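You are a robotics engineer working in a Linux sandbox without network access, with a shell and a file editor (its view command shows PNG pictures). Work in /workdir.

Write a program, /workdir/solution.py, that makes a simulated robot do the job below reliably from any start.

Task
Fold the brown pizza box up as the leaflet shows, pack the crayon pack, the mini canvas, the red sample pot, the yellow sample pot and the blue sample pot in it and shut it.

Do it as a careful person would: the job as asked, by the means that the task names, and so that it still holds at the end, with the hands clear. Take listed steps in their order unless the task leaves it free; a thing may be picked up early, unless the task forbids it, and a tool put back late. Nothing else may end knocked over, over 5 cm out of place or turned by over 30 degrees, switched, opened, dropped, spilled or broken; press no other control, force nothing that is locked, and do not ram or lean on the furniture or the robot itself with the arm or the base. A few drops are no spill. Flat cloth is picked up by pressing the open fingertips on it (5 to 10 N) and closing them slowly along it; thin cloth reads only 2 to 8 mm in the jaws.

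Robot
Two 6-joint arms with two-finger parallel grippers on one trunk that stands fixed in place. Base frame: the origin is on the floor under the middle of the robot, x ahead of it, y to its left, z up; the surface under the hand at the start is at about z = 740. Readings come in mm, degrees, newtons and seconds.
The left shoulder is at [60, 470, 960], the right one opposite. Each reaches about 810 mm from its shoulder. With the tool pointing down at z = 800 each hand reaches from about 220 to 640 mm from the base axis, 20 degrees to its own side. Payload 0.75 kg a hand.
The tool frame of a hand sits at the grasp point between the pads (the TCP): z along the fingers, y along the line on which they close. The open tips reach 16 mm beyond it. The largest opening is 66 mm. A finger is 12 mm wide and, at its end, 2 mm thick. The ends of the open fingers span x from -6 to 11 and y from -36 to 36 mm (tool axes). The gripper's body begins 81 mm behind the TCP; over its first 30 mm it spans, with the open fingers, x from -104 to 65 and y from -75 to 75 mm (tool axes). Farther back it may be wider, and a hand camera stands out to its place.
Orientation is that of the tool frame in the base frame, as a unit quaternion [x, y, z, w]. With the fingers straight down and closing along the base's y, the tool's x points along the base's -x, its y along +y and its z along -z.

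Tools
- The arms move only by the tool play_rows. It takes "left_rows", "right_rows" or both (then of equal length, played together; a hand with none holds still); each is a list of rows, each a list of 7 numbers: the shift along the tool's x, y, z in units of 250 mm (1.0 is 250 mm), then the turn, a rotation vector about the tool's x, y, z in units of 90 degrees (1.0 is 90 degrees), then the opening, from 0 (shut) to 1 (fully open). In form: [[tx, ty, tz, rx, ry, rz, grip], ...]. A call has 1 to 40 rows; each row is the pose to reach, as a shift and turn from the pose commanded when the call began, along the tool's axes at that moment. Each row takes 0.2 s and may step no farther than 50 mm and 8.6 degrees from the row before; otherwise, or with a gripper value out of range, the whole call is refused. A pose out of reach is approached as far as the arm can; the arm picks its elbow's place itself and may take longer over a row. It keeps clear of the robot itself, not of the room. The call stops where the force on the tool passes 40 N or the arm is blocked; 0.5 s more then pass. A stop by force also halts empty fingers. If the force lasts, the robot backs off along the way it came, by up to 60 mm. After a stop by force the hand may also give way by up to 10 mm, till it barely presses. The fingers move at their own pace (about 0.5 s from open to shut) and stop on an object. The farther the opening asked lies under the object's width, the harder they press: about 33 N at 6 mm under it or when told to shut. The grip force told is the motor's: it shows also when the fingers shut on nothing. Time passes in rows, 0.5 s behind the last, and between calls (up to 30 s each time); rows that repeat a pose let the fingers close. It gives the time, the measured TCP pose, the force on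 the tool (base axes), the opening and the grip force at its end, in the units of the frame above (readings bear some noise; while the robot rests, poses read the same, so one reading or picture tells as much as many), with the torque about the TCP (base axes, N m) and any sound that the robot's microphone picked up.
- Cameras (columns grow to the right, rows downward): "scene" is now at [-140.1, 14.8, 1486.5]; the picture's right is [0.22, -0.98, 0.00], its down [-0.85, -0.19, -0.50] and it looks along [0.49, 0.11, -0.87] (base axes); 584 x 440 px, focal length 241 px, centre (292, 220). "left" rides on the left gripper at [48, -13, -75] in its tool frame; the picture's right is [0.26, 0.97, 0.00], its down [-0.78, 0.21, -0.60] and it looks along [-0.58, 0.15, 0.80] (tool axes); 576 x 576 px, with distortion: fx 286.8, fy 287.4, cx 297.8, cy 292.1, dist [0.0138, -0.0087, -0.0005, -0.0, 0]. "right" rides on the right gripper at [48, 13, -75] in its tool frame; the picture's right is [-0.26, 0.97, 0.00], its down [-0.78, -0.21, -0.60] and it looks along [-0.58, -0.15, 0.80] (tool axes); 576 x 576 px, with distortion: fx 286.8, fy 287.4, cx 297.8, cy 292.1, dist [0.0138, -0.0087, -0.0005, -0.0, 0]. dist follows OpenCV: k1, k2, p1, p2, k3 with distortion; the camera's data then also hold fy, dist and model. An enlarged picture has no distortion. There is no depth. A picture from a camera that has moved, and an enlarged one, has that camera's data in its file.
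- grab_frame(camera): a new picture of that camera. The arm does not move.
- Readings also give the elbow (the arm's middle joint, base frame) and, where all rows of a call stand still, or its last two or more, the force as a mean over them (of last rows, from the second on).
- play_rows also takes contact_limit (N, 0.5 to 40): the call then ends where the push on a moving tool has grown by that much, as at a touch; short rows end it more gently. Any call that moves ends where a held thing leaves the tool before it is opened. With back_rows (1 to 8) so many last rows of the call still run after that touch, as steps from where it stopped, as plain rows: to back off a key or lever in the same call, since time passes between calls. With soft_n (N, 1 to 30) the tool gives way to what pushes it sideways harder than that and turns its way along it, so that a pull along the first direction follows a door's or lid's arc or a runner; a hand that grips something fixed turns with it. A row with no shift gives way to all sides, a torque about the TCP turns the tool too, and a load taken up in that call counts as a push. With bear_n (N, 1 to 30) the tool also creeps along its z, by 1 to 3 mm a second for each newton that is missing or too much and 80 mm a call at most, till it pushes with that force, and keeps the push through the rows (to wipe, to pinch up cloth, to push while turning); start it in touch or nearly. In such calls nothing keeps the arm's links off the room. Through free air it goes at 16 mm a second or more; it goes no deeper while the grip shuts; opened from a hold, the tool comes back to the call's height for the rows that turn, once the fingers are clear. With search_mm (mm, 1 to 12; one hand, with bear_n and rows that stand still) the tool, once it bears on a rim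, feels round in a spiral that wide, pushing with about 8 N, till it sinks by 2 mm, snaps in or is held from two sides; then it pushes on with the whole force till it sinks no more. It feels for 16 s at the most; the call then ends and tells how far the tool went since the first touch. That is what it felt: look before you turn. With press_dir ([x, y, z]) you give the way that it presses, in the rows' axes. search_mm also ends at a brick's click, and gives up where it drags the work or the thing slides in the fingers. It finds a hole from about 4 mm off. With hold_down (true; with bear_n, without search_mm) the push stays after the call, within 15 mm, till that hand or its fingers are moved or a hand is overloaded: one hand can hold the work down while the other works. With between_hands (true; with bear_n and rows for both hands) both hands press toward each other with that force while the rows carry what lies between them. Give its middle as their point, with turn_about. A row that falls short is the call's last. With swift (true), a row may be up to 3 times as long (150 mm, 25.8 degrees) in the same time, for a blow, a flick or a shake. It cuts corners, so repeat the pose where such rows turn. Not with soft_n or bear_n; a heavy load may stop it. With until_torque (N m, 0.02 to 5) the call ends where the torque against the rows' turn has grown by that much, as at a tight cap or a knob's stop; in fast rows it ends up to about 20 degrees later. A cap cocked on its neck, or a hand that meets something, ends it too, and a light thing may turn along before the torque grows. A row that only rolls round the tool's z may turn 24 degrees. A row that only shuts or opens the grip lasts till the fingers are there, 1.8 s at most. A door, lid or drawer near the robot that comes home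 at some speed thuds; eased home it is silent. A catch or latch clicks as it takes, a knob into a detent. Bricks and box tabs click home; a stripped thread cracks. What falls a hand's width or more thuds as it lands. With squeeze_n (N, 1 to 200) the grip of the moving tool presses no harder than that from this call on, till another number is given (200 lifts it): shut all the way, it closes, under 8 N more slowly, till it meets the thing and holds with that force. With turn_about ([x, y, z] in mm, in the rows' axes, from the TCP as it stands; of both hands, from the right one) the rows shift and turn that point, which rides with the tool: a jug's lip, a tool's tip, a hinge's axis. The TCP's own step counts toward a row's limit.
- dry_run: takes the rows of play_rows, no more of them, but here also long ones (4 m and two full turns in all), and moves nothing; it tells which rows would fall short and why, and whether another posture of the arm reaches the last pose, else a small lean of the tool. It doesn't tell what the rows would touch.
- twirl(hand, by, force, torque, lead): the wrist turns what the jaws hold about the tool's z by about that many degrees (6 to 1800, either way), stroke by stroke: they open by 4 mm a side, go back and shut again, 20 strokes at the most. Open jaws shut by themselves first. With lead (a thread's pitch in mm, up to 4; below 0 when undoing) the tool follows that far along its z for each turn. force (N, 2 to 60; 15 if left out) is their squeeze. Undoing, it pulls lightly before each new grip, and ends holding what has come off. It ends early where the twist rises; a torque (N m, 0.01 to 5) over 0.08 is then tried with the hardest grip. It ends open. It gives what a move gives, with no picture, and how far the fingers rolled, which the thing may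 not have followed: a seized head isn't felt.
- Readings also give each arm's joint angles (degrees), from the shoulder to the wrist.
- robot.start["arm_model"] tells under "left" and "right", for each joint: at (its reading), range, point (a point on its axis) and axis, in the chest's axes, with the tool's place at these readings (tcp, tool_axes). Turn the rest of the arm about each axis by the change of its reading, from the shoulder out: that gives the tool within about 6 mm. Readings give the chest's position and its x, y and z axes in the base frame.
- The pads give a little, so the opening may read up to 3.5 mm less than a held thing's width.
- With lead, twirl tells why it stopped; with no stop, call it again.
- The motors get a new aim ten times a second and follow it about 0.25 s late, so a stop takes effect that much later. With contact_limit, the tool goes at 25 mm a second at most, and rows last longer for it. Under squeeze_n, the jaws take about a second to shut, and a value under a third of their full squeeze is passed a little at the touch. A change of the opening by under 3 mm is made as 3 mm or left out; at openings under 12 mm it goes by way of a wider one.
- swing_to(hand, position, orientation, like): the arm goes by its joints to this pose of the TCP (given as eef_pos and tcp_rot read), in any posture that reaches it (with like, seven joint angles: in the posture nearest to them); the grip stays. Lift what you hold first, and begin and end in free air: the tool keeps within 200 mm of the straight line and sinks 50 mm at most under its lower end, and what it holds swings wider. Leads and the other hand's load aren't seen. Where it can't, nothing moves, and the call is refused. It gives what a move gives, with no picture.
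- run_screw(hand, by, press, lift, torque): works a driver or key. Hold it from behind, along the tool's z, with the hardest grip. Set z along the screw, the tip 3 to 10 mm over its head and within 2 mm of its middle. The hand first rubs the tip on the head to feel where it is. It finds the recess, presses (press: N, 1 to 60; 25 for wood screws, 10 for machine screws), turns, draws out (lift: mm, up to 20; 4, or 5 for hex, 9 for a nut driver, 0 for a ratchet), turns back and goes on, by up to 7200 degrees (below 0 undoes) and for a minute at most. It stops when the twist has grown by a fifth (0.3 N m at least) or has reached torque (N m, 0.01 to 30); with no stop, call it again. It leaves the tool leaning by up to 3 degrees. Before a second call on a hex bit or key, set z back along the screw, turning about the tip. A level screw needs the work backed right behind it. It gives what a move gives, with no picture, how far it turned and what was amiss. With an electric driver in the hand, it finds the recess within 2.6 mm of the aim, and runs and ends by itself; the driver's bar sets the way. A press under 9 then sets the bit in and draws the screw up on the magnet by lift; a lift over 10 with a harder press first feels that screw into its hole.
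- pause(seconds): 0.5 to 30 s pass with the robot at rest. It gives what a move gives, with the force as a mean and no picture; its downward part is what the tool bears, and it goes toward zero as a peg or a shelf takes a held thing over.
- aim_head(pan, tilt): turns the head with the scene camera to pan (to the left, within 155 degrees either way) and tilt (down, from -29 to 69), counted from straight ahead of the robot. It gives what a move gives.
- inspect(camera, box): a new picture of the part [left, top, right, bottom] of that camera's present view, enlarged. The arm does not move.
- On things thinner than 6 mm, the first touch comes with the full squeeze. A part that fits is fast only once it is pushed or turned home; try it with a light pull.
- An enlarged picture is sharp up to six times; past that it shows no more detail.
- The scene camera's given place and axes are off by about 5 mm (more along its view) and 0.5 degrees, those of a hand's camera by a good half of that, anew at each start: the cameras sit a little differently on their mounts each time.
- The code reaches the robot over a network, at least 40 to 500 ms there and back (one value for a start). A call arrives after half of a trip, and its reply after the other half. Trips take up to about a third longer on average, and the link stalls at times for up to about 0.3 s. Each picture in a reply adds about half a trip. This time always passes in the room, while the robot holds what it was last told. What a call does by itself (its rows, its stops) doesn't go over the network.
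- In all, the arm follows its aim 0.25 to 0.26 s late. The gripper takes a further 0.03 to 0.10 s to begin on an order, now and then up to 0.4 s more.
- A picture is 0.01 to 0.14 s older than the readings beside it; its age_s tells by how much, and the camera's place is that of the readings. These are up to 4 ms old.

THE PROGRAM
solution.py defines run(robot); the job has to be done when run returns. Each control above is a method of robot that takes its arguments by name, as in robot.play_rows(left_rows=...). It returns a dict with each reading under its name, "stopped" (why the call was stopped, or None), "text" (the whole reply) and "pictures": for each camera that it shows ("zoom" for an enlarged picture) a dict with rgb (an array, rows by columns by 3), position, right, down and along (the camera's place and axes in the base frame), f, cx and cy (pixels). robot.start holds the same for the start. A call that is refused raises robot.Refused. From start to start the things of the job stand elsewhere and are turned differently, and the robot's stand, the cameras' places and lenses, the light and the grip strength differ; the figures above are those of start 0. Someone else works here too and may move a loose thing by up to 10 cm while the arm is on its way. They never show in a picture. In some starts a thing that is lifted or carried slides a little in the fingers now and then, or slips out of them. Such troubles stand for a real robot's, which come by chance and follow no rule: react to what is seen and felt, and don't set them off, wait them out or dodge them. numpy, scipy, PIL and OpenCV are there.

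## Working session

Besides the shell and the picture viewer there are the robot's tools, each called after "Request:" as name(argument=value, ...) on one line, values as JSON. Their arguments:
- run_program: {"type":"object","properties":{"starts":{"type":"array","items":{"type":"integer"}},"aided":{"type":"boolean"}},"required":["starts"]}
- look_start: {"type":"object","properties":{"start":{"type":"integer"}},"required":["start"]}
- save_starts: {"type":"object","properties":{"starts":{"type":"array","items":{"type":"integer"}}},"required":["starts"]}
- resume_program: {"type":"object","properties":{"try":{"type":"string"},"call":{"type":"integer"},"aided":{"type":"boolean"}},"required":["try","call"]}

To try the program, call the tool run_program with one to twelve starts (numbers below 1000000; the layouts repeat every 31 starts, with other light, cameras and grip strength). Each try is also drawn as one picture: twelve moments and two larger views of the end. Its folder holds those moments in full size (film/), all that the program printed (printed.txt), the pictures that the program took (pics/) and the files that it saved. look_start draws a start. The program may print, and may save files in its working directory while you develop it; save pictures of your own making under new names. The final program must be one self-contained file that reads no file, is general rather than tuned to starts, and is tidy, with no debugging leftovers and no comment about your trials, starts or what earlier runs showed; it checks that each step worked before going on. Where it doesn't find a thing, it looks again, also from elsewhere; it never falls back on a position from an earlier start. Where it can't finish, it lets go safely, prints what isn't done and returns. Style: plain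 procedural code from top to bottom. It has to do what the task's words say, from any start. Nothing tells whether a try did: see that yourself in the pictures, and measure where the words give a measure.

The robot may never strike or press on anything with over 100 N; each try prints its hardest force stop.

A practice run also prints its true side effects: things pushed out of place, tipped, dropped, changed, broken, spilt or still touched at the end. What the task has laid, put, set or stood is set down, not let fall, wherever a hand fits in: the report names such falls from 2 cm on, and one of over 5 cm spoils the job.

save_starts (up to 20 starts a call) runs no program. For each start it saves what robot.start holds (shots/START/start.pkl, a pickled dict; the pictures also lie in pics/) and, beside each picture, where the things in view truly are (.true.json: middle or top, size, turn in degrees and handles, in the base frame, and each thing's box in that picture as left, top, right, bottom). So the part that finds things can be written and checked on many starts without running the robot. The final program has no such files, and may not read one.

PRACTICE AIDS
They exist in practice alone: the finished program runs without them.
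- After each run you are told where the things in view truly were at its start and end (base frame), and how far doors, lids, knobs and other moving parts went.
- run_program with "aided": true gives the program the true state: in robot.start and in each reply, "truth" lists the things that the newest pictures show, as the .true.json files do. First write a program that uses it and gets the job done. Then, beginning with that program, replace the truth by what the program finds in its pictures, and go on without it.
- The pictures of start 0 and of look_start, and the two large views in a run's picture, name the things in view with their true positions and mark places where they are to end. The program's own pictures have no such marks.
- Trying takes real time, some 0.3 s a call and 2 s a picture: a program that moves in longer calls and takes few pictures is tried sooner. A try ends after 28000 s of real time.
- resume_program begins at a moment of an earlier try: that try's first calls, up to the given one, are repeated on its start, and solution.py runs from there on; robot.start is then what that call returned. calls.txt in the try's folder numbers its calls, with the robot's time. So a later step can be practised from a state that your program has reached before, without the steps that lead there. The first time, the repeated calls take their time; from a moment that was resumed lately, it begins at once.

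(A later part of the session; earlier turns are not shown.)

```bash
cd /workdir; ls runs/141_start257 runs/141_start262 | head -40; wc -l src/*.py; cat src/f_look.py
```

```text
runs/141_start257:
calls.txt
film
film.png
pics
printed.txt
solution.py

runs/141_start262:
calls.txt
film
film.png
pics
printed.txt
solution.py
   158 src/a_base.py
   154 src/b_move.py
   402 src/c_see.py
   108 src/d_things.py
    57 src/dbg.py
   164 src/e_clear.py
   166 src/f_look.py
   410 src/g_fold.py
   358 src/h_carry.py
   302 src/i_plan.py
    98 src/j_main.py
  2377 total


# ---------------------------------------------------------------- finding the blank, calibration

def find_blank():
    """Find the flat blank with the scene camera. Gives an enlarged view of it."""
    for attempt in range(3):
        S['whole'] = grab('scene')
        S['box'] = search_card(S['whole'], dict(x=400., y=100., yaw=0.), range(-180, 180, 4))
        view = enlarge(np.concatenate(card_shapes(S['box'])))
        S['box'] = search_card(view, S['box'], range(-4, 5), 25, 0.8)
        view['match'] = match_freely(view, S['box'], (10, 6, 3, 3))
        if view['match']:
            return view
        call('aim_head', pan=30 * attempt - 15, tilt=52)
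    raise GiveUp('the flat box is not to be seen')


def find_room():
    """Find the leaflet and the table's edges."""
    for attempt in range(3):
        view = enlarge(block((230, 760), (-400, 800), (TABLE,)), 20 * attempt)
        S['table'], S['leaflet'] = find_table(view), find_leaflet(view)
        log('room', S['table'], S['leaflet'])
        if S['leaflet'] is not None:
            return
    raise GiveUp('the leaflet is not to be seen')


def viewpoints(hand):
    """Poses, as unlike each other as may be, from which the hand's camera sees much of the blank."""
    random, clearance, found = np.random.default_rng(0), clearance_for(hand), []
    for _ in range(3000):
        p = vec(random.uniform(280, 480), S['box']['y'] + random.uniform(-350, 300), TABLE + random.uniform(130, 260))
        target = at_box((random.uniform(-60, 60), random.uniform(-80, 200), 0))
        R = frame(target - p, rz(random.uniform(0, 360)) @ U) @ ry(15)
        q = inverse(hand, p, R)
        if joint_room(q) > 10 and reach_left(hand, p, R) > 0 and q[4] > 15 and abs(q[3]) < 60 and abs(q[5]) < 125 and R[2, 2] < -0.6:
            points = arm_points(hand, q, 66)
            if points[:, 2].min() > TABLE + 95 and clearance(points, 50) == 50:
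                found.append(q)
        if len(found) == 80:
            break
    chosen = found[:1]
    while len(chosen) < min(12, len(found)):
        chosen.append(max(found, key=lambda q: min(norm((q - c) * [2, 2, 2, 1, 1, 0.6]) for c in chosen)))
    return sorted(chosen[:8], key=lambda q: q[5]) + chosen[8:]


def match_from_hand(view):
    """Match the blank in a picture from a hand whose pose may be far off."""
    box = S['box']
    seen = search_card(view, box, range(-10, 11, 2), 70, 2.5)
    swing = rz(box['yaw'] - seen['yaw'])
    view['R'], view['t'] = swing @ view['R'], swing @ (view['t'] - [seen['x'], seen['y'], 0]) + [box['x'], box['y'], 0]
    view['match'] = match_freely(view, box, (20, 14, 9, 6, 3, 3))
    return view['match']


def adjust(views):
    """Fit the blank's place, the cameras' mounts and the joints' offsets to all views at once."""
    cameras = ('scene',) + HANDS

    def unpack(x):
        return dict(zip(POSE, x)), dict(zip(HANDS, x[3:15].reshape(2, 6))), dict(zip(cameras, x[15:].reshape(3, 6)))

    def residuals(x):
        box, offset, mount = unpack(x)
        points = rim_in_place(box)[0]
        for view in views:
            locate(view, offset, mount)
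        return np.concatenate([misfit(view, points, view['match']) * (3 if view['camera'] == 'scene' else 1) for view in views])
    x = np.concatenate([[S['box'][k] for k in POSE]] + [S['offset'][h] for h in HANDS] + [S['mount'][c] for c in cameras])
    prior = np.r_[x[:3], np.zeros(30)]
    spread = np.r_[50, 50, 10, [2.] * 12, [0.4] * 3, [5.] * 3, ([0.25] * 3 + [3.] * 3) * 2]
    for scale in (30, 5, 2, 1.5):
        x, _, r = solve(residuals, x, prior, spread, scale, 2)
    before = S['offset']
    S['box'], S['offset'], S['mount'] = unpack(x)
    for h in HANDS:
        S['aim'][h] = S['aim'][h] + S['offset'][h] - before[h]
    return np.median(abs(r))


def calibrate():
    """Learn where the hands and cameras truly are from pictures of the flat blank."""
    views = [find_blank()]
    find_room()
    for hand in HANDS:
        good = 0
        for q in viewpoints(hand):
            travel(hand, *forward(hand, q))
            view = grab(hand)
            if match_from_hand(view):
                views.append(view)
                good += 1
                if good in (1, 3):
                    adjust(views)
            log('view', hand, view['expected'], view['match'] and len(view['match'][0]))
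            if good == 8:
                break
        park(hand)
        if good < 4:
            raise Hitch('the %s camera does not show the flat box where it was' % hand)
    error = adjust(views)
    last = enlarge(np.concatenate(card_shapes(S['box'])))
    still = (abs(misfit(last, rim_in_place(S['box'])[0], match_edges(last, S['box'], 4))) < 1).sum() / max(1, last['expected'])
    log('calibrated', error, still, S['box'], S['offset'], S['mount'])
    if error > 1.2 or still < 0.7:
        raise Hitch('the cameras do not agree on where the box lies')
    find_room()


# ---------------------------------------------------------------- looking at the work

def observe(*loose, hand=None):
    """Measure the box's place and the angles of the loose creases anew. Gives how far the box has moved."""
    before = S['box']
    for attempt in range(3):
        views = [enlarge(np.concatenate(card_shapes(before)), 25 + 60 * attempt)] + ([grab(hand)] if hand else [])
        for stray in (0, 30, 140):
            box, share, _ = measure_box(views, before, loose, stray)
            note(before, box, loose, share, stray)
            if share > 0.55:
                S['box'] = box
                return max(np.hypot(box['x'] - before['x'], box['y'] - before['y']), 3 * abs(box['yaw'] - before['yaw']))
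        if attempt:
            for h in HANDS:
                park(h)
            hand = None
    raise GiveUp('the box is not to be made out')


def lookouts():
    """Poses from which the hands' cameras look over the table, part by part."""
    for hand, ys in (('right', (-220, -20)), ('left', (180, 400))):
        for y in ys:
            for x in (330, 450):
                ahead = unit((vec(x, y, 0) - shoulder(hand)) * [1, 1, 0])
                yield hand, vec(x, y, TABLE + 210) - S['random'].uniform(60, 130) * ahead, frame(-UP, np.cross(UP, ahead))


def seek(names):
    """Find things with the scene camera, what it does not show with the hands' cameras, and the rest at the table's back."""
    def look_in(view, middle, within):
        for name in names:
            if name not in S['things']:
                place = spot(view, name, middle, within, 0, list(S['things'].items()))
                if place is not None:
                    S['things'][name] = place
        return all(name in S['things'] for name in names)

    def scan(x, within):
        return any(look_in(enlarge([vec(x, y, TABLE)], within - 20), (x, y), within) for y in S['table'][1] + vec(230, 650))
    for name in names:
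        S['things'].pop(name, None)
    if not names or scan(470, 270):
        return
    for hand, p, R in lookouts():
        park(HANDS[hand == 'left'])
        lift_off(hand)
        travel(hand, p, R, 66)
        if look_in(grab(hand), p - 90 * R[:, 0], 230):
            return
    park(hand)
    scan(700, 230)
```

```bash
cd /workdir; cat src/h_carry.py src/j_main.py
```

```text
# ---------------------------------------------------------------- handling the things

SPOTS = {'crayon pack': (-27, -36), 'mini canvas': (-34, 38),
         'red sample pot': (52, -42), 'yellow sample pot': (54, 8), 'blue sample pot': (30, 50)}
TILTS = (0, 12, 24, 34, 42, 48)
ALL_ROUND = np.arange(0, 360, 15)


def hold_of(yaw, tilt, along=0., roll=0.):
    """A way to hold a thing: the tool's axes and, as a fourth column, the TCP's place from the middle of the thing's foot."""
    R = ry(roll) @ frame(-UP, U) @ ry(-tilt)
    return rz(yaw) @ np.c_[R, vec(0, along, 10 + abs(roll) / 4) - R @ vec(3, 0, 11)]


def grasp_pose(place, hold, height=0., gap=None):
    """The pose whose pads are about a thing at this place, or so much higher."""
    return vec(place[0], place[1], TABLE + height) + hold[:, 3], hold[:, :3], gap


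def headroom(place):
    """How far above a place the hand comes and goes."""
    return 65 if abs(in_box(vec(*place[:2], TABLE))).max() < 91 else 42


def room_at(hand, place, hold, height, gap, clearance):
    """How clear the hand is there and above it; below zero where it cannot go."""
    least = 15.
    for rise in (0, 22, headroom(place)):
        p, R, _ = grasp_pose(place, hold, height + rise)
        q = inverse(hand, p, R)
        if reach_left(hand, p, R) < 0 or joint_room(q) < 4 or q[4] < 8:
            return -1.
        points = arm_points(hand, q, gap)
        least = min(least, clearance(points, 15), points[2 * len(FINGER_SKIN):, 2].min() - TABLE)
    return least


def best_hold(hand, place, holds, height, gap, clearance, least=5.):
    """The hold that has the most room at a place, or None."""
    best = -np.inf, None
    for hold in holds:
        room = room_at(hand, place, hold, height, gap, clearance)
        if room >= least:
            merit = room - 0.03 * abs(inverse(hand, *grasp_pose(place, hold, height)[:2])[5])
            best = max(best, (merit, hold), key=lambda pair: pair[0])
    return best[1]


def styles_of(name):
    """The hand's tilts, its shifts along a thing and its rolls, the plainest first."""
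    end = THINGS[name]['size'][1] / 2 - 16
    rolls, alongs = ((0,), (0,)) if is_round(name) else ((0, -10, 10), (0, -end, end))
    return [(tilt, along, roll) for roll in rolls for along in alongs for tilt in TILTS if not roll or tilt < 20]


def hold_on(hand, name, place, style, play_room, clearance, least=4.):
    holds = [hold_of(yaw, *style) for yaw in (ALL_ROUND if is_round(name) else (place[2], place[2] + 180))]
    return best_hold(hand, place, holds, 0, THINGS[name]['size'][0] + play_room, clearance, least)


def can_grip(name, place, plainly=False):
    clearances = {hand: clearance_for(hand, name) for hand in HANDS[::-1]}
    styles = styles_of(name)[:4 if plainly else None]
    return any(hold_on(hand, name, place, style, 13, clearances[hand]) is not None for hand in clearances for style in styles)


def plan_carry(name, start, places):
    """The hand, its holds for taking and for setting down, and the first of the places that it can serve."""
    for styles in (styles_of(name)[:len(TILTS)], styles_of(name)[len(TILTS):]):
        for hand in HANDS[::-1] if styles else ():
            clearance = clearance_for(hand, name)
            takes = [(style, hold_on(hand, name, start, style, 13, clearance)) for style in styles]
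            takes = [(style, take) for style, take in takes if take is not None]
            for place in itertools.islice(places(hand), 40) if takes else ():
                for style, take in takes:
                    put = hold_on(hand, name, place, style, 8, clearance, 3)
                    if put is not None:
                        return hand, take, put, place


def outline_of(name, place):
    points = thing_points(name, place)
    return points[points[:, 2] < TABLE + 1]


def fingers_at(name, place):
    """The room that the fingers take beside a thing, up to the height of the box's walls."""
    width = 10 if is_round(name) else THINGS[name]['size'][0] / 2
    return block((-width - 24, width + 24), (-22, 0, 22), (0,)) @ rz(place[2]).T + [place[0], place[1], TABLE]


def gap_to_others(name, place):
    points = outline_of(name, place)
    return min([distance_to(other, at, points).min() for other, at in S['things'].items() if other != name] + [99.])


def is_packed(name):
    return name in S['things'] and 'inner' in S['box'] and abs(in_box(outline_of(name, S['things'][name]))[:, :2]).max() < 82


def loose_things():
    return [name for name in THINGS if name in S['things'] and not is_packed(name)]


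def refresh_things():
    """Bring the places of the things on the table up to date, as far as the scene camera shows them."""
    seek([name for name in THINGS if name not in S['things']])
    names = loose_things()
    if names:
        view = enlarge([vec(*S['things'][name][:2], TABLE) for name in names], 130)
        for name in names:
            others = [pair for pair in S['things'].items() if pair[0] != name]
            for within in (20, 130):
                place = spot(view, name, S['things'][name], within, 0, others)
                if place is not None:
                    S['things'][name] = place
                    break


def look_again(hand, name):
    """Look at a thing from the hand over it. Gives how far it is from where it was thought to be."""
    before = S['things'][name]
    view, others = grab(hand), [pair for pair in S['things'].items() if pair[0] != name]
    for within in (20, 130):
        place = spot(view, name, before, within, CARD * is_packed(name), others)
        if place is not None:
            S['things'][name] = place
            break
    else:
        seek([name])
        return 99.
    turned = 0 if is_round(name) else wrap(2 * (place[2] - before[2])) / 2
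    S['things'][name][2] = before[2] + turned
    return max(norm(place[:2] - before[:2]), abs(turned))


def lower(hand, place, hold, floor, over):
    travel(hand, *grasp_pose(place, hold, over))
    move(hand, grasp_pose(place, hold, floor + 15), step=12)
    move(hand, grasp_pose(place, hold, floor - 0.5) + (-UP,), step=5)
    st(hand, 'put')


def release(hand, name, place, hold):
    S['load'], S['things'][name] = None, vec(*place)
    move(hand, aim(hand) + (THINGS[name]['size'][0] + 8,))
    move(hand, grasp_pose(place, hold, 25), step=10, rest=False)
    move(hand, grasp_pose(place, hold, headroom(place)))


def carry(name, places, floor=0., over=25.):
    """Take a thing and set it down at the first of the places that can be served. Gives False if none can."""
    width = THINGS[name]['size'][0]
    for hand in HANDS:
        lift_off(hand)
    for _ in range(4):
        plan = plan_carry(name, S['things'][name], places)
        if plan is None:
            return False
        hand, take, put, place = plan
        before = S['things'][name]
        park(HANDS[hand == 'left'])
        travel(hand, *grasp_pose(before, take, headroom(before), 66))
        if look_again(hand, name) < 8:
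            break
        if name not in S['things']:
            return True
    else:
        raise Hitch('the %s is not where it is looked for' % name)
    here = S['things'][name]
    take = rz(here[2] - before[2]) @ take
    move(hand, grasp_pose(here, take, 25, width + 13))
    steer(hand, grasp_pose(here, take, 0, width + 13) + (np.zeros(3),), 4)
    height = pose(hand)[0][2] - grasp_pose(here, take)[0][2]
    if height < 5:
        move(hand, grasp_pose(here, take, 0, 0), squeeze_n=12)
    log('take', name, hand, 'height', height, 'width', opening(hand), 'tilt', np.degrees(np.arccos(-take[2, 2])), 'off', norm((take[:, 3] + take[:, :3] @ vec(3, 0, 11))[:2]), 'to', place)
    if abs(opening(hand) - width) > 5:
        del S['things'][name]
        raise Hitch('the %s is not in the fingers' % name)
    S['stowed'].discard(name)
    p, R = pose(hand)
    rise = 65 if is_packed(name) else 25
    S['load'] = (thing_points(name, S['things'].pop(name)) - p) @ R
    try:
        move(hand, grasp_pose(here, take, rise), step=10)
        lower(hand, place, put, floor + height, over)
    except Hitch:
        if abs(opening(hand) - width) < 5:
            lower(hand, here, take, height, rise)
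            release(hand, name, here, take)
        raise
    if abs(opening(hand) - width) > 5:
        raise Hitch('the %s has slipped from the fingers' % name)
    release(hand, name, place, put)
    S['stowed'].add(name)
    look_again(hand, name)
    return True


def on_table(points, margin):
    near, right, left = S['table']
    low, high = points.min(0) - margin, points.max(0) + margin
    return (near < low[0] and high[0] < S['leaflet'][0] + LEAFLET['size'][0] and right < low[1] and high[1] < left
            and off_leaflet(points).min() > margin)


def table_grid():
    return block(np.arange(250, 700, 12), np.arange(S['table'][1] + 26, S['table'][2] - 25, 12), (TABLE,))


def free_places(name, hand, room):
    """Places on the table within a hand's reach that the box leaves free, the handiest first."""
    grid, half = table_grid(), THINGS[name]['size'][0] / 2
    far, moved = norm((grid - shoulder(hand))[:, :2], axis=1), norm(grid[:, :2] - S['things'][name][:2], axis=1)
    cost = 0.5 * moved + 3 * np.maximum(far - 540, 0) + 2 * np.maximum(280 - grid[:, 0], 0) + 2 * np.clip(half + 50 - room(grid), 0, 50)
    cost[(far < 250) | (far > 665) | (moved < 25) | (room(grid) < half + 12)] = np.inf
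    for i in np.argsort(cost)[:np.isfinite(cost).sum()]:
        radial = heading(grid[i] - shoulder(hand)) - 90
        for yaw in (0,) if is_round(name) else (radial, radial - 35, radial + 35, 90):
            place = vec(*grid[i, :2], yaw)
            points = outline_of(name, place)
            if on_table(points, 12) and gap_to_others(name, place) > 22 and room(points, fingers_at(name, place)).min() > 12:
                yield place


def midway_places(name, hand, onward):
    """Places on the table or on flat card from which the other hand can take a thing on to the onward places."""
    grid, clearance = table_grid()[::3], clearance_for(hand, name)
    far = np.max([norm((grid - shoulder(h))[:, :2], axis=1) for h in HANDS], 0)
    places = [vec(*grid[i, :2], yaw) for i in np.argsort(far) if far[i] < 640 for yaw in ((0,) if is_round(name) else (0, 90))]
    places = (place for place in places if abs(in_box(outline_of(name, place))[:, :2]).max(1).min() > 100
              and on_table(outline_of(name, place), 12) and clearance(thing_points(name, place)) > 22)
    return (place for place in itertools.islice(places, 12) if plan_carry(name, place, lambda h: onward(h) if h != hand else ()))


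def bring(name, places, floor=0., over=25.):
    """Carry a thing to one of the places, by way of the other hand if need be."""
    return (carry(name, places, floor, over)
            or carry(name, lambda hand: midway_places(name, hand, places)) and carry(name, places, floor, over))


def poking_hold(way, yaw, tilt, roll):
    """A hold for the shut fingers that brings their foremost low point, along a way, to a place."""
    hold = hold_of(yaw, tilt, 0, roll)
    points = hand_points(hold[:, 3], hold[:, :3], 0)
    sink = points[:, 2].min() - 5
    hold[:, 3] -= sink * UP + (points[points[:, 2] < sink + 16] @ way).max() * way
    return hold


def push_path(hand, start, end, top, clearance, least):
    """Places, holds and heights that take the shut fingers from one place to another, on a top or else just over the table."""
    places, way = np.linspace(start, end, 6), unit(end - start) * (not top)
    height = top - 7 if top else 0
    leans = [(tilt, tilt, 0) for tilt in TILTS[:-1]] if top else [(tilt, last, 0) for tilt in TILTS for last in (tilt, tilt / 2)]
    for tilt, last, roll in leans + [(0, 0, -22), (0, 0, 22)]:
        for yaw in sorted(ALL_ROUND, key=lambda yaw: abs(wrap(yaw - heading(start - shoulder(hand)) - 90))):
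            path = ((at, poking_hold(way, yaw, angle, roll), height) for at, angle in zip(places, np.linspace(tilt, last, 6)))
            path = list(itertools.takewhile(lambda point: room_at(hand, *point, 0, clearance) > least, path))
            if len(path) == 6:
                return path


def push_plans(name):
    """Ways to slide a thing to where it can be gripped, by its top or, every other time, rather by its side: the hand,
    its path, its push and where the thing will then be."""
    here, size = S['things'][name], THINGS[name]['size']
    manners = np.roll([(0, 6), (7, 4), (3, 1)], -(S['pushes'][name] % 2), 0)
    angles = range(0, 360, 45 if is_round(name) else 90)
    for plainly, (gap, least), length, angle in itertools.product((True, False), manners, (25, 45, 70, 100, 130), angles):
        way = rz(here[2] + angle) @ U
        goal, start = here + length * way, here - (size[angle % 180 > 0] / 2 + gap) * way * bool(gap)
        for hand in HANDS[::-1] if on_table(outline_of(name, goal), -8) and can_grip(name, goal - 8 * way, plainly) else ():
            clearance = clearance_for(hand, name)
            if all(clearance(thing_points(name, at)) > 4 for at in np.linspace(here, goal + 5 * way, 6)[1:]):
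                path = push_path(hand, start, start + (gap + length) * way, 0 if gap else size[2], clearance, least)
                if path:
                    yield hand, path, 2 * way - 6 * UP * (not gap), goal


def hover(hand, path, gap=0.):
    start, hold, height = path[0]
    park(HANDS[hand == 'left'])
    travel(hand, *grasp_pose(start, hold, height + headroom(start), gap))


def shove(hand, name, path, push, goal, gap=0.):
    """Come down at the start of a path, pinch a thing if the fingers are open, slide it along and see where it has got to."""
    log('push', name, hand, S['things'][name], goal, push, path[0][0], path[0][1][:, 2], path[-1][1][:, 2])
    (start, first, height), (end, last, _) = path[0], path[-1]
    move(hand, grasp_pose(start, first, 22), step=8, squeeze_n=200)
    move(hand, grasp_pose(*path[0]) + (push * UP,), step=5)
    if gap:
        move(hand, aim(hand) + (0,), squeeze_n=8)
    st(hand, 'on it'), log(joints(hand), read_joints(hand))  # dev
    move(hand, *[grasp_pose(*point) + (push,) for point in path[1:]], step=5)
    if gap:
        move(hand, aim(hand) + (gap,))
    S['things'][name] = goal
    S['pushes'][name] += 1
    move(hand, grasp_pose(end - 2 * push * [1, 1, 0], last, height + 8), grasp_pose(end, last, height + headroom(end)), step=10)
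    park(hand)
    refresh_things()


def push_out(name):
    """Slide a thing that cannot be gripped where it is to where it can. Gives False if there is no way."""
    for hand, path, push, goal in push_plans(name):
        hover(hand, path)
        shove(hand, name, path, push, goal)
        return True
    return False


def towing_path(hand, name, gap):
    """Places, holds and heights that take the fingertips toward the shoulder from as near a thing's middle as they get:
    about a pot or, shut, on the top of a flat thing."""
    here, clearance = S['things'][name], clearance_for(hand, name)
    out, height = unit((here - shoulder(hand)) * [1, 1, 0]), 4 if gap else THINGS[name]['size'][2] - 4
    starts = [here - short * out for short in range(0, 44, 2) if distance_to(name, here, here - short * out) < -8]
    for start, tilt in itertools.product(starts, (46, 52, 57) if gap else (44,)):
        path = [(start - 50 * t * out, hold_of(heading(out) + 90, tilt - 12 * t), height) for t in np.linspace(0, 1, 6)]
        track = [inverse(hand, *grasp_pose(*point)[:2]) for point in path]
        if all(joint_room(q) > max(0, -S['offset'][hand][1]) and clearance(arm_points(hand, q, gap)) > 8 for q in track):
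            return path


def tow(name):
    """Draw a thing that lies beyond the grip's reach nearer, with the arm at full stretch. Gives False if that is too short."""
    hand, far = min([(hand, norm((S['things'][name] - shoulder(hand))[:2])) for hand in HANDS], key=lambda pair: pair[1])
    gap = 50. * is_round(name)
    path = far > 710 and towing_path(hand, name, gap)
    if not path:
        return False
    hover(hand, path, gap)
    if look_again(hand, name) < 8:
        path = towing_path(hand, name, gap) or path
        way = path[-1][0] - path[0][0]
        shove(hand, name, path, (2 * unit(way) - 5 * UP) * (not gap), S['things'][name] + way, gap)
    return True


def move_aside(name, *rooms):
    """Take a thing to a place that is free by the first of the rooms that has one."""
    if not can_grip(name, S['things'][name]):
        return push_out(name) or tow(name)
    return any(bring(name, lambda hand: free_places(name, hand, room)) for room in rooms)


def places_in_box(name):
    """Free places on the box's floor, the thing's own spot first."""
    spots = block(np.arange(-60, 61, 6), np.arange(-60, 61, 6), (0,))
    spots = [vec(*SPOTS[name], 0)] + sorted(spots, key=lambda at: norm(at[:2] - SPOTS[name]))[:25 if not is_round(name) else None]
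    places = [vec(*at_box(at)[:2], S['box']['yaw'] + 90) for at in spots]
    return [place for place in places if abs(in_box(outline_of(name, place))[:, :2]).max() < 75 and gap_to_others(name, place) > 5]


# ---------------------------------------------------------------- the job

def pack_one():
    """Pack the next thing that can be packed, or else bring one to hand. What has fallen into the box is set down
    anew, if the fingers can get at it. Gives whether all were in."""
    def places(name):
        return lambda hand: places_in_box(name)
    observe()
    refresh_things()
    for name in THINGS:
        if is_packed(name) and name not in S['stowed']:
            if not carry(name, places(name), CARD, 66):
                S['stowed'].add(name)
            return False
    names = loose_things()
    if not (any(way(name, places(name), CARD, 66) for way in (carry, bring) for name in names)
            or dislodge(names, room_left_by([('lid', box_place())]))):
        left_out = [name for name in THINGS if not is_packed(name)]
        if left_out:
            raise Hitch('the %s cannot be %s' % (left_out[0], 'taken' if left_out[0] in names else 'found'))
        return True
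    return False


def let_go():
    """Lift the hands clear, the one that holds the box down last."""
    S['load'] = None
    for hand in sorted(HANDS, key=lambda hand: hand in S['pinned']):
        try:
            lift_off(hand)
        except Hitch:
            pass


def creases_of(step):
    return dict(roll=('front', 'inner', 'top'), back=('back', 'lid'), lid=('back', 'lid'), pack=()).get(step, (step,))


def insist(step, what, action, *args, tries=12):
    """Do a step till its action reports that it is done. Now and then a next try has the box lie elsewhere."""
    S['step'], failed, trouble = step, 0, None
    for _ in range(tries):
        try:
            if trouble:
                observe(*creases_of(step))
            make_room(step, box_place() if failed % 4 == 3 and step != 'lid' else None)
            log('STEP', step)
            if action(*args):
                return
            failed, trouble = (failed + 1) * (step != 'pack'), None
        except Hitch as hitch:
            log('HITCH', step, hitch)
            failed, trouble = failed + 1, hitch
            let_go()
    raise GiveUp('%s (%s)' % (what, trouble) if trouble else what)


def get_ready():
    for hand in HANDS:
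        S['aim'][hand] = inverse(hand, *PARK[hand])
        settle(hand)
    for _ in range(3):
        try:
            return calibrate()
        except Hitch as hitch:
            log('HITCH', hitch)
            for hand in HANDS:
                park(hand)
    raise GiveUp('the cameras do not agree on where the box lies')


def run(robot):
    begin(robot)
    hook('', robot.start)
    try:
        get_ready()
        for name in ('far side', 'near side'):
            insist(name, 'the %s does not stand' % name, fold, name)
        for name in EARS:
            insist(name, 'the %s is not folded in' % name, fold_ear, name)
        insist('front', 'the front wall does not stand', raise_front)
        insist('roll', 'the front wall is not locked', roll_front)
        for name in ('far wing', 'near wing', 'flap'):
            insist(name, 'the lid\'s %s does not stand' % name, fold, name)
        insist('back', 'the back wall does not come up', raise_back)
        insist('pack', 'not all things are packed', pack_one, tries=30)
        insist('lid', 'the lid does not stay shut', shut_lid)
        for hand in HANDS:
            park(hand)
        observe('lid')  # dev
        log('DONE')
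        print('The box is folded, packed and shut.')
    except (GiveUp, Hitch, robot.Refused, np.linalg.LinAlgError) as trouble:
        log('GAVE UP', trouble)
        let_go()
        print('Stopped: %s. Steps not done: %s.' % (trouble, ', '.join(STEPS[STEPS.index(S['step']):])))
```

```bash
cd /workdir; cat src/i_plan.py src/d_things.py; ls runs/141_start257/pics | tail -12; ls runs/141_start262/pics | wc -l;  ls runs/141_start262/pics | head -30; tail -30 runs/141_start257/calls.txt | cut -c1-200
```

```text
# ---------------------------------------------------------------- where the box should lie for each step

STEPS = ('far side', 'near side', *EARS, 'front', 'roll', 'far wing', 'near wing', 'flap', 'back', 'pack', 'lid')
PLACES = np.arange(280, 501, 5.), np.arange(-80, 201, 5.), np.arange(-16, 17, 4.)
MOVE_COST, COST_PER = 1.5, vec(0.004, 0.004, 0.02)


def box_place():
    return vec(*[S['box'][k] for k in POSE])


def is_at(place):
    return abs((place - box_place()) * [1, 1, 2.5]).max() < 3.5


def ways_of(step):
    """The poses of each hand that bound the reach and the room that a step takes."""
    def pinned(name):
        return {PINS[name][0]: pin_way(name)}
    if step == 'front':
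        return dict(left=pin_way('front of the base') + pin_way('base from the back'), right=edge_way(FOLDS[step]) + wall_way())
    if step in FOLDS:
        way = bend_way(FOLDS[step], 0)
        return dict(pinned(FOLDS[step].pin), left=edge_way(FOLDS[step]) + way[:3] + way[-4:])
    if step in EARS:
        return dict(pinned(EAR_PIN[EARS[step][1]]), **{HANDS[EARS[step][1] < 0]: ear_way(step)})
    if step == 'roll':
        return dict(pinned('base from the back'), right=roll_way() + ridge_way())
    if step == 'back':
        return dict(right=front_grip_way(), left=[wing_grip(0, 50, 80), wing_grip(0, 50), wing_grip(70, 0), behind(-300, 20)])
    if step == 'pack':
        return dict(right=[tip((*SPOTS[name], 70), leaning(V + U * 0.7, 16 * is_round(name)) @ frame(-UP, V), 0, 50) for name in SPOTS])
    return dict(right=backstop_way() + [raised(cage(23, 214, 27), 60)] + tuck_way(), left=[behind(-300, 50), under_lid(86), on_lid(67, 85)])


def card_before(step):
    """The card's panels in the box's frame as they stand when a step begins."""
    done = STEPS[:STEPS.index(step)]
    box = {name: 90. for name in done + ('top', 'inner') * ('roll' in done) if name in PANELS}
    box.update({name: 40. for name in ('front', 'back') if name in done[-2:] and 'roll' not in done[-1:]})
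    return [shape - TABLE * UP for shape in card_shapes(dict(box, x=0., y=0., yaw=0.))]


def footprint(shapes):
    """The distance from the shapes, on a grid in the box's frame with 2 mm cells."""
    mask = np.ones((500, 600), np.uint8)
    for shape in shapes:
        cv2.fillConvexPoly(mask, cv2.convexHull(np.round(shape[:, 1::-1] / 2 + 250).astype(np.int32)), 0)
    return 2 * cv2.distanceTransform(mask, cv2.DIST_L2, 5)


@functools.lru_cache(None)
def demands_of(step):
    """What a step takes, in the box's frame: the places of the wrists, of the hands and of the card, the points
    that need the table under them, and the footprints of the card and of all that comes low over the table."""
    ways, card = ways_of(step), card_before(step)
    wrists = []
    for hand, way in ways.items():
        for p, R, _, *push in way:
            wrist = p - HAND * R[:, 2]
            wrists.append((hand, in_box(wrist), norm(wrist - shoulder(hand)) + reach_left(hand, p, R, -push[0][2] if push else 0)))
    hands = [in_box(hand_points(*point[:3])) for way in ways.values() for point in way]
    low = [points[points[:, 2] < 26] for points in hands if points[:, 2].min() < 26]
    hands = np.concatenate(hands)
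    bearing = np.r_[hands[hands[:, 2] < 3], block((-60, 60), (-92 if step in ('roll', 'back', 'lid') else -45, 60), (0,))]
    return dict(wrists=wrists, hands=hands, card=np.concatenate(card), bearing=bearing, sliding=footprint(card), working=footprint(card + low))


def margins(step, places):
    """How much a step has to spare, in reach and in room, with the box at each of these places."""
    need, facing, result = demands_of(step), rz(S['leaflet'][2])[:, 0], np.zeros(len(places))
    for yaw in np.unique(places[:, 2]):
        Q, at = rz(yaw), places[places[:, 2] == yaw] * [1, 1, 0] + TABLE * UP
        spare = [reach - norm(at + Q @ wrist - shoulder(hand), axis=1) for hand, wrist, reach in need['wrists']]
        solid = np.r_[need['hands'], need['card']] @ Q.T
        solid = solid[solid[:, 2] < LEAFLET['size'][2]]
        spare.append((vec(*S['leaflet'][:2], TABLE) - at) @ facing - (solid @ facing - LEAFLET['lean'] * solid[:, 2]).max() - 5)
        spare.append(at[:, 0] + (need['hands'][need['hands'][:, 2] < DECK[1] - TABLE + 10] @ Q[0]).min() - DECK[0] - S['shy'])
        spare += [at[:, k] + (need['bearing'] @ Q[k]).min() - S['table'][k] - 4 for k in (0, 1)]
        result[places[:, 2] == yaw] = np.min(spare, 0)
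    return result


def joints_allow(step):
    return all(joint_room(inverse(hand, p, R)) > 4 for hand, way in ways_of(step).items() for p, R, *_ in way)


def distance_from(distances, places, points):
    """How far each point lies from a footprint, for each of the box's places."""
    x, y = points[:, 0] - places[:, :1], points[:, 1] - places[:, 1:2]
    c, s = cos(places[:, 2:]), sin(places[:, 2:])
    u, v = np.round([c * x + s * y, c * y - s * x]).astype(int) // 2 + 250
    return distances[np.clip(u, 0, 499), np.clip(v, 0, 599)]


def plan_places(step, shunned=None):
    """The box's place for this step (away from a shunned one) and for each later step, with as few and as short moves as may be."""
    places = np.r_[[box_place()], block(*PLACES)]
    steps, to_go, onward = STEPS[STEPS.index(step):], [], 0.
    loose = np.reshape([S['things'][name] for name in loose_things()], (-1, 3))

    def cost_of_move(start):
        return MOVE_COST + abs(places - start) @ COST_PER
    for later in steps[::-1]:
        spare = margins(later, places)
        cost = np.where(spare < 0, 4 - spare, 0) + 0.005 * np.clip(12 - spare, 0, 12) ** 2 + 0.0005 * (places[:, 2] + 6) ** 2
        cost[0] = (4 - spare[0]) * (spare[0] < 0) + 9 * (not joints_allow(later))
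        cost += 0.15 * (distance_from(demands_of(later)['working'], places, loose) < 30).sum(1)
        cost += 0.01 * np.maximum(0, S['table'][1] + 70 - places[:, 1] - demands_of(later)['card'][:, 1].min())
        if later == step and shunned is not None:
            cost += 4 * (abs((places - shunned) * [1, 1, 3]).max(1) < 18)
        to_go.insert(0, cost + onward)
        moved = to_go[0][1:].reshape([len(axis) for axis in PLACES])
        for axis, rate in zip(PLACES, COST_PER):
            moved = (moved[..., None] + rate * abs(axis[:, None] - axis)[:, None, None]).min(0)
        onward = np.minimum(to_go[0], np.r_[(to_go[0] + cost_of_move(places[0])).min(), MOVE_COST + moved.ravel()])
    chosen, at = [], 0
    for costs in to_go:
        moved = costs + cost_of_move(places[at])
        at = at if costs[at] <= moved.min() else moved.argmin()
        chosen.append(places[at])
    log('plan', step, box_place(), *[(s, p, round(margins(s, p[None])[0])) for s, p, o in zip(steps, chosen, [box_place()] + chosen) if (p != o).any()], 'least', round(min(margins(s, p[None])[0] for s, p in zip(steps, chosen))))
    return list(zip(steps, chosen))


def room_left_by(plan):
    """A function that gives how far points lie from where the box will slide and the fingers will work on it.
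    Points for the fingers that are to take a thing count only against the box as it will stand for packing."""
    areas, before = [], box_place()
    for step, place in plan:
        areas.append((demands_of(step)['working'], place[None]))
        if (place != before).any():
            areas.append((demands_of(step)['sliding'], np.linspace(before, place, 12)))
        before = place

    def room(points, fingers=None):
        result = np.min([distance_from(distances, places, points).min(0) for distances, places in areas], 0)
        if fingers is not None:
            result = np.minimum(result, distance_from(demands_of('pack')['sliding'], before[None], fingers).min() + 6)
        return result
    return room


def in_the_way(room):
    return [name for name in loose_things() if room(outline_of(name, S['things'][name])).min() < 6]


def free_fingers(name, room):
    """Move the neighbour that most hems a thing in."""
    fingers = fingers_at(name, S['things'][name])
    gaps = {other: distance_to(other, S['things'][other], fingers).min() for other in loose_things() if other != name}
    return any(move_aside(other, room) for other in sorted(gaps, key=gaps.get) if gaps[other] < 15)


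def give_way(name):
    """Slide the box away from a thing that it hems in."""
    box, shifts = S['box'], block(range(-60, 61, 20), range(-60, 61, 20), (0,))
    for shift in sorted(shifts, key=norm)[1:] if not can_grip(name, S['things'][name]) else ():
        place = box_place() + shift
        S['box'] = dict(box, **dict(zip(POSE, place)))
        card, base = np.concatenate(card_shapes(S['box'])), card_shapes(S['box'], ['base'])[0]
        helps = (off_leaflet(card).min() > 8 and on_table(base, -20) and base[:, 0].min() > DECK[0] + 10
                 and can_grip(name, S['things'][name], True))
        S['box'] = box
        if helps and not set(in_the_way(lambda points: distance_from(card_footprint(), place[None], points))) - {name}:
            return slide_box(place)
    return False


def card_footprint():
    return footprint([in_box(shape) for shape in card_shapes(S['box'])])


def dislodge(names, *rooms):
    """Move one of these things aside, or else what hems one in: a neighbour or the box."""
    return (any(move_aside(name, room) for room in rooms for name in names)
            or any(free_fingers(name, rooms[-1]) for name in names) or any(give_way(name) for name in names))


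def clear_away(plan):
    """Move the things that are in the way of the plan's first step aside, and before the box is first worked on or
    moved, those that will be in the way or hemmed in later. Gives whether the first step has room."""
    now, later = room_left_by(plan[:1]), room_left_by(plan)
    for _ in range(10):
        if not in_the_way(now) or not dislodge(in_the_way(now), later, now):
            break
    if plan[0][0] == STEPS[0] or not is_at(plan[0][1]):
        for name in THINGS:
            if name in loose_things() and later(outline_of(name, S['things'][name]), fingers_at(name, S['things'][name])).min() <= 6:
                move_aside(name, later)
    return not in_the_way(now)


def carried_to(place, point):
    """Where a pose comes to that goes along with the box to a place."""
    return rz(place[2]) @ in_box(point[0]) + [place[0], place[1], TABLE], rz(place[2] - S['box']['yaw']) @ point[1]


def next_stretch(rest):
    """The box's places along the next part of this much way, kept off the leaflet."""
    path = np.linspace(box_place(), box_place() + rest / max(1, abs(rest / [70, 70, 10]).max()), 10)
    for place in path[1:]:
        place[0] -= max(0, 5 - off_leaflet(np.concatenate(card_shapes(dict(S['box'], **dict(zip(POSE, place)))))).min())
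    return path


def box_slid_to(place):
    """Look at the box after it has been slid to about this place, and have what is packed go along."""
    yaw, packed = S['box']['yaw'], {name: in_box(vec(*S['things'][name][:2], TABLE)) for name in THINGS if is_packed(name)}
    S['box'].update(zip(POSE, place))
    observe()
    for name, at in packed.items():
        S['things'][name] = vec(*at_box(at)[:2], S['things'][name][2] + S['box']['yaw'] - yaw)


def pull(goal):
    """Slide the box to a place by its front wall. Gives False if the right hand does not reach so far."""
    poses = [carried_to(place, point) for place in (box_place(), goal) for point in front_grip_way()[:2]]
    if any(joint_room(inverse('right', *point)) < 4 or reach_left('right', *point) < -2 for point in poses):
        return False
    grip_front()
    for _ in range(5):
        if not is_at(goal):
            path = next_stretch(goal - box_place())
            move('right', *[carried_to(place, aim('right')) + (0, -3 * UP) for place in path[1:]], step=8)
            box_slid_to(path[-1])
    lift_off('right')
    box_slid_to(box_place())
    log('pulled', goal, box_place())
    return True


def drag(goal):
    """Slide the box to a place under the fingertips of both hands, or some of the way under the one that reaches it.
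    Gives False if neither does."""
    if angle_of('back') > 9:
        spots = dict(right=[(0, -20), *SPOTS.values()], left=[])
    else:
        spots = dict(right=[(0, -15)] if angle_of('front') > 3 else [(0, -60), (0, -175)], left=[(0, 230), (0, 170), (0, 120)])
        spots['left'] = sorted([spot for spot in spots['left'] if spot[1] - spots['right'][0][1] >= 180],
                               key=lambda spot: abs(norm(at_box((*spot, 0)) - shoulder('left')) - 520))

    def on_card(spot, place):
        return rz(place[2]) @ vec(*spot, 0) + [place[0], place[1], TABLE]
    holds = {}
    for hand in HANDS:
        park(hand)
    for hand in HANDS[::-1]:
        clearance = clearance_for(hand)
        for spot, tilt in itertools.product(spots[hand], TILTS[:4]):
            fit = [hold_of(yaw, tilt) for yaw in ALL_ROUND if room_at(hand, on_card(spot, goal), hold_of(yaw, tilt), -4, 0, off_fixtures) > 8]
            hold = best_hold(hand, on_card(spot, box_place()), fit, -4, 0, clearance, 10)
            if hold is not None:
                holds[hand] = spot, hold
                travel(hand, *grasp_pose(on_card(spot, box_place()), hold, 65, 0))
                break
    if not holds:
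        return False
    check_unmoved()
    start = box_place()  # dev
    play({hand: trace(hand, [grasp_pose(at_box((*spot, 0)), hold, z, 0) + (-f * UP,) for z, f in ((8, 0), (-4, 0), (-4, 6))], 8)
          for hand, (spot, hold) in holds.items()}, squeeze_n=200)
    level = {hand: np.clip(tip_now(hand, 0)[2] - 5, -7, 3) for hand in holds}
    for _ in range(7 if len(holds) > 1 else 1):
        rest, under = (goal - box_place()) * [1, 1, len(holds) - 1], {hand: tip_now(hand, 0) for hand in holds}
        if is_at(box_place() + rest) or any(norm(under[hand][:2] - holds[hand][0]) > 30 for hand in holds):
            break
        path, tracks = next_stretch(rest), {}
        for hand, (_, hold) in holds.items():
            tips = [on_card(under[hand][:2], place) for place in path]
            tracks[hand] = trace(hand, [grasp_pose(b - 5 * hold[:, 2], hold, level[hand], 0) + (3 * unit(b - a + 1e-6) - 8 * UP,)
                                        for a, b in zip(tips, tips[1:])])
        play(tracks)
        box_slid_to(path[-1])
    play({hand: trace(hand, [raised(pose(hand) + (0,), z) for z in (2, 70)], 12) for hand in holds})
    box_slid_to(box_place())
    log('dragged', {h: holds[h][0] for h in holds}, start, goal, box_place())
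    return True


def slide_box(goal):
    return angle_of('back') > 9 and pull(goal) or drag(goal)


def make_room(step, shunned=None):
    """Have the box where the step can be done, with nothing in the way."""
    for _ in range(8):
        refresh_things()
        plan = plan_places(step, shunned)
        goal = plan[0][1]
        if not clear_away(plan):
            goal = next((place for place in np.linspace(goal, box_place(), 12)[:-2] if not in_the_way(room_left_by([(step, place)]))), None)
            if goal is None:
                raise Hitch('things stay in the way of the box')
        elif is_at(goal):
            return
        if not slide_box(goal):
            if margins(step, box_place()[None])[0] < -5 or in_the_way(room_left_by([(step, box_place())])):
                raise Hitch('neither hand can slide the box')
            return


# ---------------------------------------------------------------- the things, the leaflet and the table

GREY, GREEN, CARDBOARD = (0, 0), (-0.35, -0.1), (0.25, -0.35)
RED, ORANGE, YELLOW, BLUE, VIOLET = (0.7, 0.05), (0.45, -0.4), (0.15, -0.7), (-0.25, 0.6), (0.15, 0.55)
STRIPES = [(x - 3.2, x + 3.2, -39, 17, hue) for x, hue in
           zip(np.linspace(-17, 17, 6), (RED, ORANGE, YELLOW, (-0.5, -0.3), BLUE, VIOLET))]
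THINGS = {
    'crayon pack': dict(size=(50, 92, 17), look=(50, 92, GREEN, STRIPES)),
    'mini canvas': dict(size=(51, 76, 16), look=(57, 82, GREY, [
        (-25.5, 25.5, -38, 38, (0.55, -0.35)), (-25.5, 25.5, -18, -2, (-0.55, 0)), (-25.5, 25.5, -2, 24, (0.2, -0.55))])),
    'red sample pot': dict(size=(34, 34, 19), look=(30, 30, GREY, [(10.7, RED)])),
    'yellow sample pot': dict(size=(34, 34, 19), look=(30, 30, GREY, [(10.7, YELLOW)])),
    'blue sample pot': dict(size=(34, 34, 19), look=(30, 30, GREY, [(10.7, BLUE)]))}
LEAFLET = dict(size=(180, 420, 265), lean=0.53, drawn_at=45.,
               look=(110, 400, GREY, [(-40, 40, -137, -69, CARDBOARD), (-30, 30, 62, 144, CARDBOARD)]))


def is_round(name):
    return 'pot' in name


def print_of(look, cell):
    """Hues (log red over green, log blue over green) of a print: a ground with discs and rectangles on it."""
    width, length, ground, patches = look
    x, y = [(np.arange(4 * round(size / cell)) - 2 * round(size / cell) + 0.5) * cell / 4 for size in (width, length)]
    x, y = np.meshgrid(x, y, indexing='ij')
    hues = np.tile(np.float32(ground), x.shape + (1,))
    for *shape, hue in patches:
        hues[np.hypot(x, y) < shape[0] if len(shape) == 1 else (x > shape[0]) & (x < shape[1]) & (y > shape[2]) & (y < shape[3])] = hue
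    return cv2.GaussianBlur(cv2.resize(hues, None, fx=0.25, fy=0.25, interpolation=cv2.INTER_AREA), (0, 0), 0.7)


def find_print(view, look, z, middle, within, turns, cell, allowed=None):
    """Where on a level plane the picture is most like a print. Gives the likeness, the place and the turn."""
    if 'hues' not in view:
        logs = np.log(view['rgb'] + 12)
        view['hues'] = np.dstack([logs[..., 0] - logs[..., 1], logs[..., 2] - logs[..., 1]])
    wanted = print_of(look, cell)
    count = int(within / cell)
    xs, ys = [(np.arange(size + 2 * count) - count - (size - 1) / 2) * cell for size in wanted.shape[:2]]
    grid = np.stack(np.meshgrid(xs, ys, [0.], indexing='ij'), -1)[:, :, 0]
    shifts = np.stack(np.meshgrid(*[np.arange(-count, count + 1) * cell] * 2, [0.], indexing='ij'), -1)[:, :, 0]
    origin, best = vec(middle[0], middle[1], z), (0., vec(*middle[:2]), 0.)
    for yaw in turns:
        pixels = project(view, grid @ rz(yaw).T + origin)
        hues = sample(view['hues'], pixels, 0) if cell > 2.5 else sample(view['hues'], pixels)
        hues[sample(view['hidden'], pixels, 1) > 0] = 0
        score = cv2.matchTemplate(hues, wanted, cv2.TM_CCOEFF_NORMED)
        score *= np.clip(cv2.matchTemplate(hues, wanted, cv2.TM_CCOEFF) / wanted.var((0, 1)).sum() / wanted[..., 0].size / 0.12, 0, 1)
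        places = shifts @ rz(yaw).T + origin
        if allowed:
            score *= allowed(places)
        i, j = np.unravel_index(score.argmax(), score.shape)
        if score[i, j] > best[0]:
            best = float(score[i, j]), places[i, j, :2], float(yaw)
    return best


def distance_to(name, place, points):
    """How far level points lie outside a thing that stands at this place."""
    local = (points[..., :2] - place[:2]) @ rz(place[2])[:2, :2]
    half = vec(*THINGS[name]['size'][:2]) / 2
    if is_round(name):
        return norm(local, axis=-1) - half[0]
    beyond = abs(local) - half
    return norm(np.maximum(beyond, 0), axis=-1) + np.minimum(beyond.max(-1), 0)


def spot(view, name, middle, within, lift=0., others=()):
    """A thing's x, y and turn, or None if it is not seen within that distance of the middle."""
    look, z = THINGS[name]['look'], TABLE + THINGS[name]['size'][2] + lift

    def allowed(places):
        return np.all([distance_to(other, place, places) > 8 for other, place in others], axis=0)
    turns = [0.] if is_round(name) else np.arange(0, 360, 10.)
    score, at, yaw = find_print(view, look, z, middle, within, turns, 2 if is_round(name) else 3, allowed if others else None)
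    for step, cell in ((2.5, 1.5), (0.7, 0.6)):
        score, at, yaw = find_print(view, look, z, at, 3 * cell, [0.] if is_round(name) else yaw + step * np.arange(-3, 4), cell)
    log('spot', view['camera'], name, score, at, yaw)
    return vec(*at, yaw) if score > (0.8 if is_round(name) and within > 20 else 0.7) else None


def find_leaflet(view):
    """The middle of the leaflet's foot and its turn, from the two drawings in its bottom row."""
    z = TABLE + LEAFLET['drawn_at']
    score, at, yaw = find_print(view, LEAFLET['look'], z, (650, 200), 330, np.arange(-16, 17, 2.), 4)
    score, at, yaw = find_print(view, LEAFLET['look'], z, at, 8, yaw + np.arange(-2, 2.1, 0.5), 2)
    log('leaflet', score)
    return vec(*(at - rz(yaw)[:2, 0] * LEAFLET['drawn_at'] * LEAFLET['lean']), yaw + 1.5) if score > 0.6 else None


def find_table(view):
    """The table's near edge (x) and its right and left edges (y), or the limits of what is known of it."""
    def edge(light, seen, positions, default):
        step = np.where(seen[4:] & seen[:-4], np.log((light[4:] + 5) / (light[:-4] + 5)), np.nan)
        step = vec(*[np.nanpercentile(row, 65) if np.isfinite(row).sum() > 20 else 0 for row in step])
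        return positions[2:-2][step.argmax()] if step.max() > 0.3 else default
    card, xs, ends = np.concatenate(card_shapes(S['box'])), np.arange(250, 520, 2.), []
    for way, default in ((-1, card[:, 1].min() - 150), (1, card[:, 1].max())):
        ys = S['box']['y'] + way * np.arange(650, 100, -2.)
        light, seen = from_above(view, view['light'], xs, ys)
        ends.append(edge(light.T, seen.T, ys, default))
    xs, ys = np.arange(150, S['box']['x'], 2.), np.arange(ends[0] + 10, ends[1] - 10, 4.)
    light, seen = from_above(view, view['light'], xs, ys)
    near = max(edge(light, seen, xs, 0.), xs[(seen.mean(1) > 0.4).argmax()] - 8)
    return (min(near, card[:, 0].min()), *ends)
978_zoom.json
978_zoom.png
979_zoom.json
979_zoom.png
984_right.json
984_right.png
996_right.json
996_right.png
998_zoom.json
998_zoom.png
999_zoom.json
999_zoom.png
2404
000_left.json
000_left.png
000_right.json
000_right.png
000_scene.json
000_scene.png
003_scene.json
003_scene.png
004_zoom.json
004_zoom.png
005_zoom.json
005_zoom.png
008_left.json
008_left.png
011_left.json
011_left.png
014_left.json
014_left.png
017_left.json
017_left.png
019_left.json
019_left.png
022_left.json
022_left.png
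025_left.json
025_left.png
027_left.json
027_left.png
033_right.json
033_right.png
1000 2453.9 s play_rows
1001 2457.0 s play_rows
1002 2458.5 s play_rows
1003 2460.4 s play_rows
1004 2461.8 s play_rows
1005 2463.1 s play_rows
1006 2464.6 s play_rows
1007 2464.7 s grab_frame
1008 2465.0 s inspect
1009 2465.4 s inspect
1010 2465.9 s inspect
1011 2469.0 s play_rows
1012 2475.5 s play_rows
1013 2481.6 s play_rows
1014 2495.8 s play_rows
1015 2498.8 s play_rows
1016 2499.0 s grab_frame
1017 2501.2 s play_rows
1018 2503.2 s play_rows
1019 2504.5 s play_rows
1020 2506.7 s play_rows
1021 2508.5 s play_rows
1022 2511.6 s play_rows
1023 2512.9 s play_rows
1024 2514.7 s play_rows
1025 2516.2 s play_rows
1026 2517.4 s play_rows
1027 2518.9 s play_rows
1028 2519.1 s grab_frame
1029 2521.9 s play_rows
```

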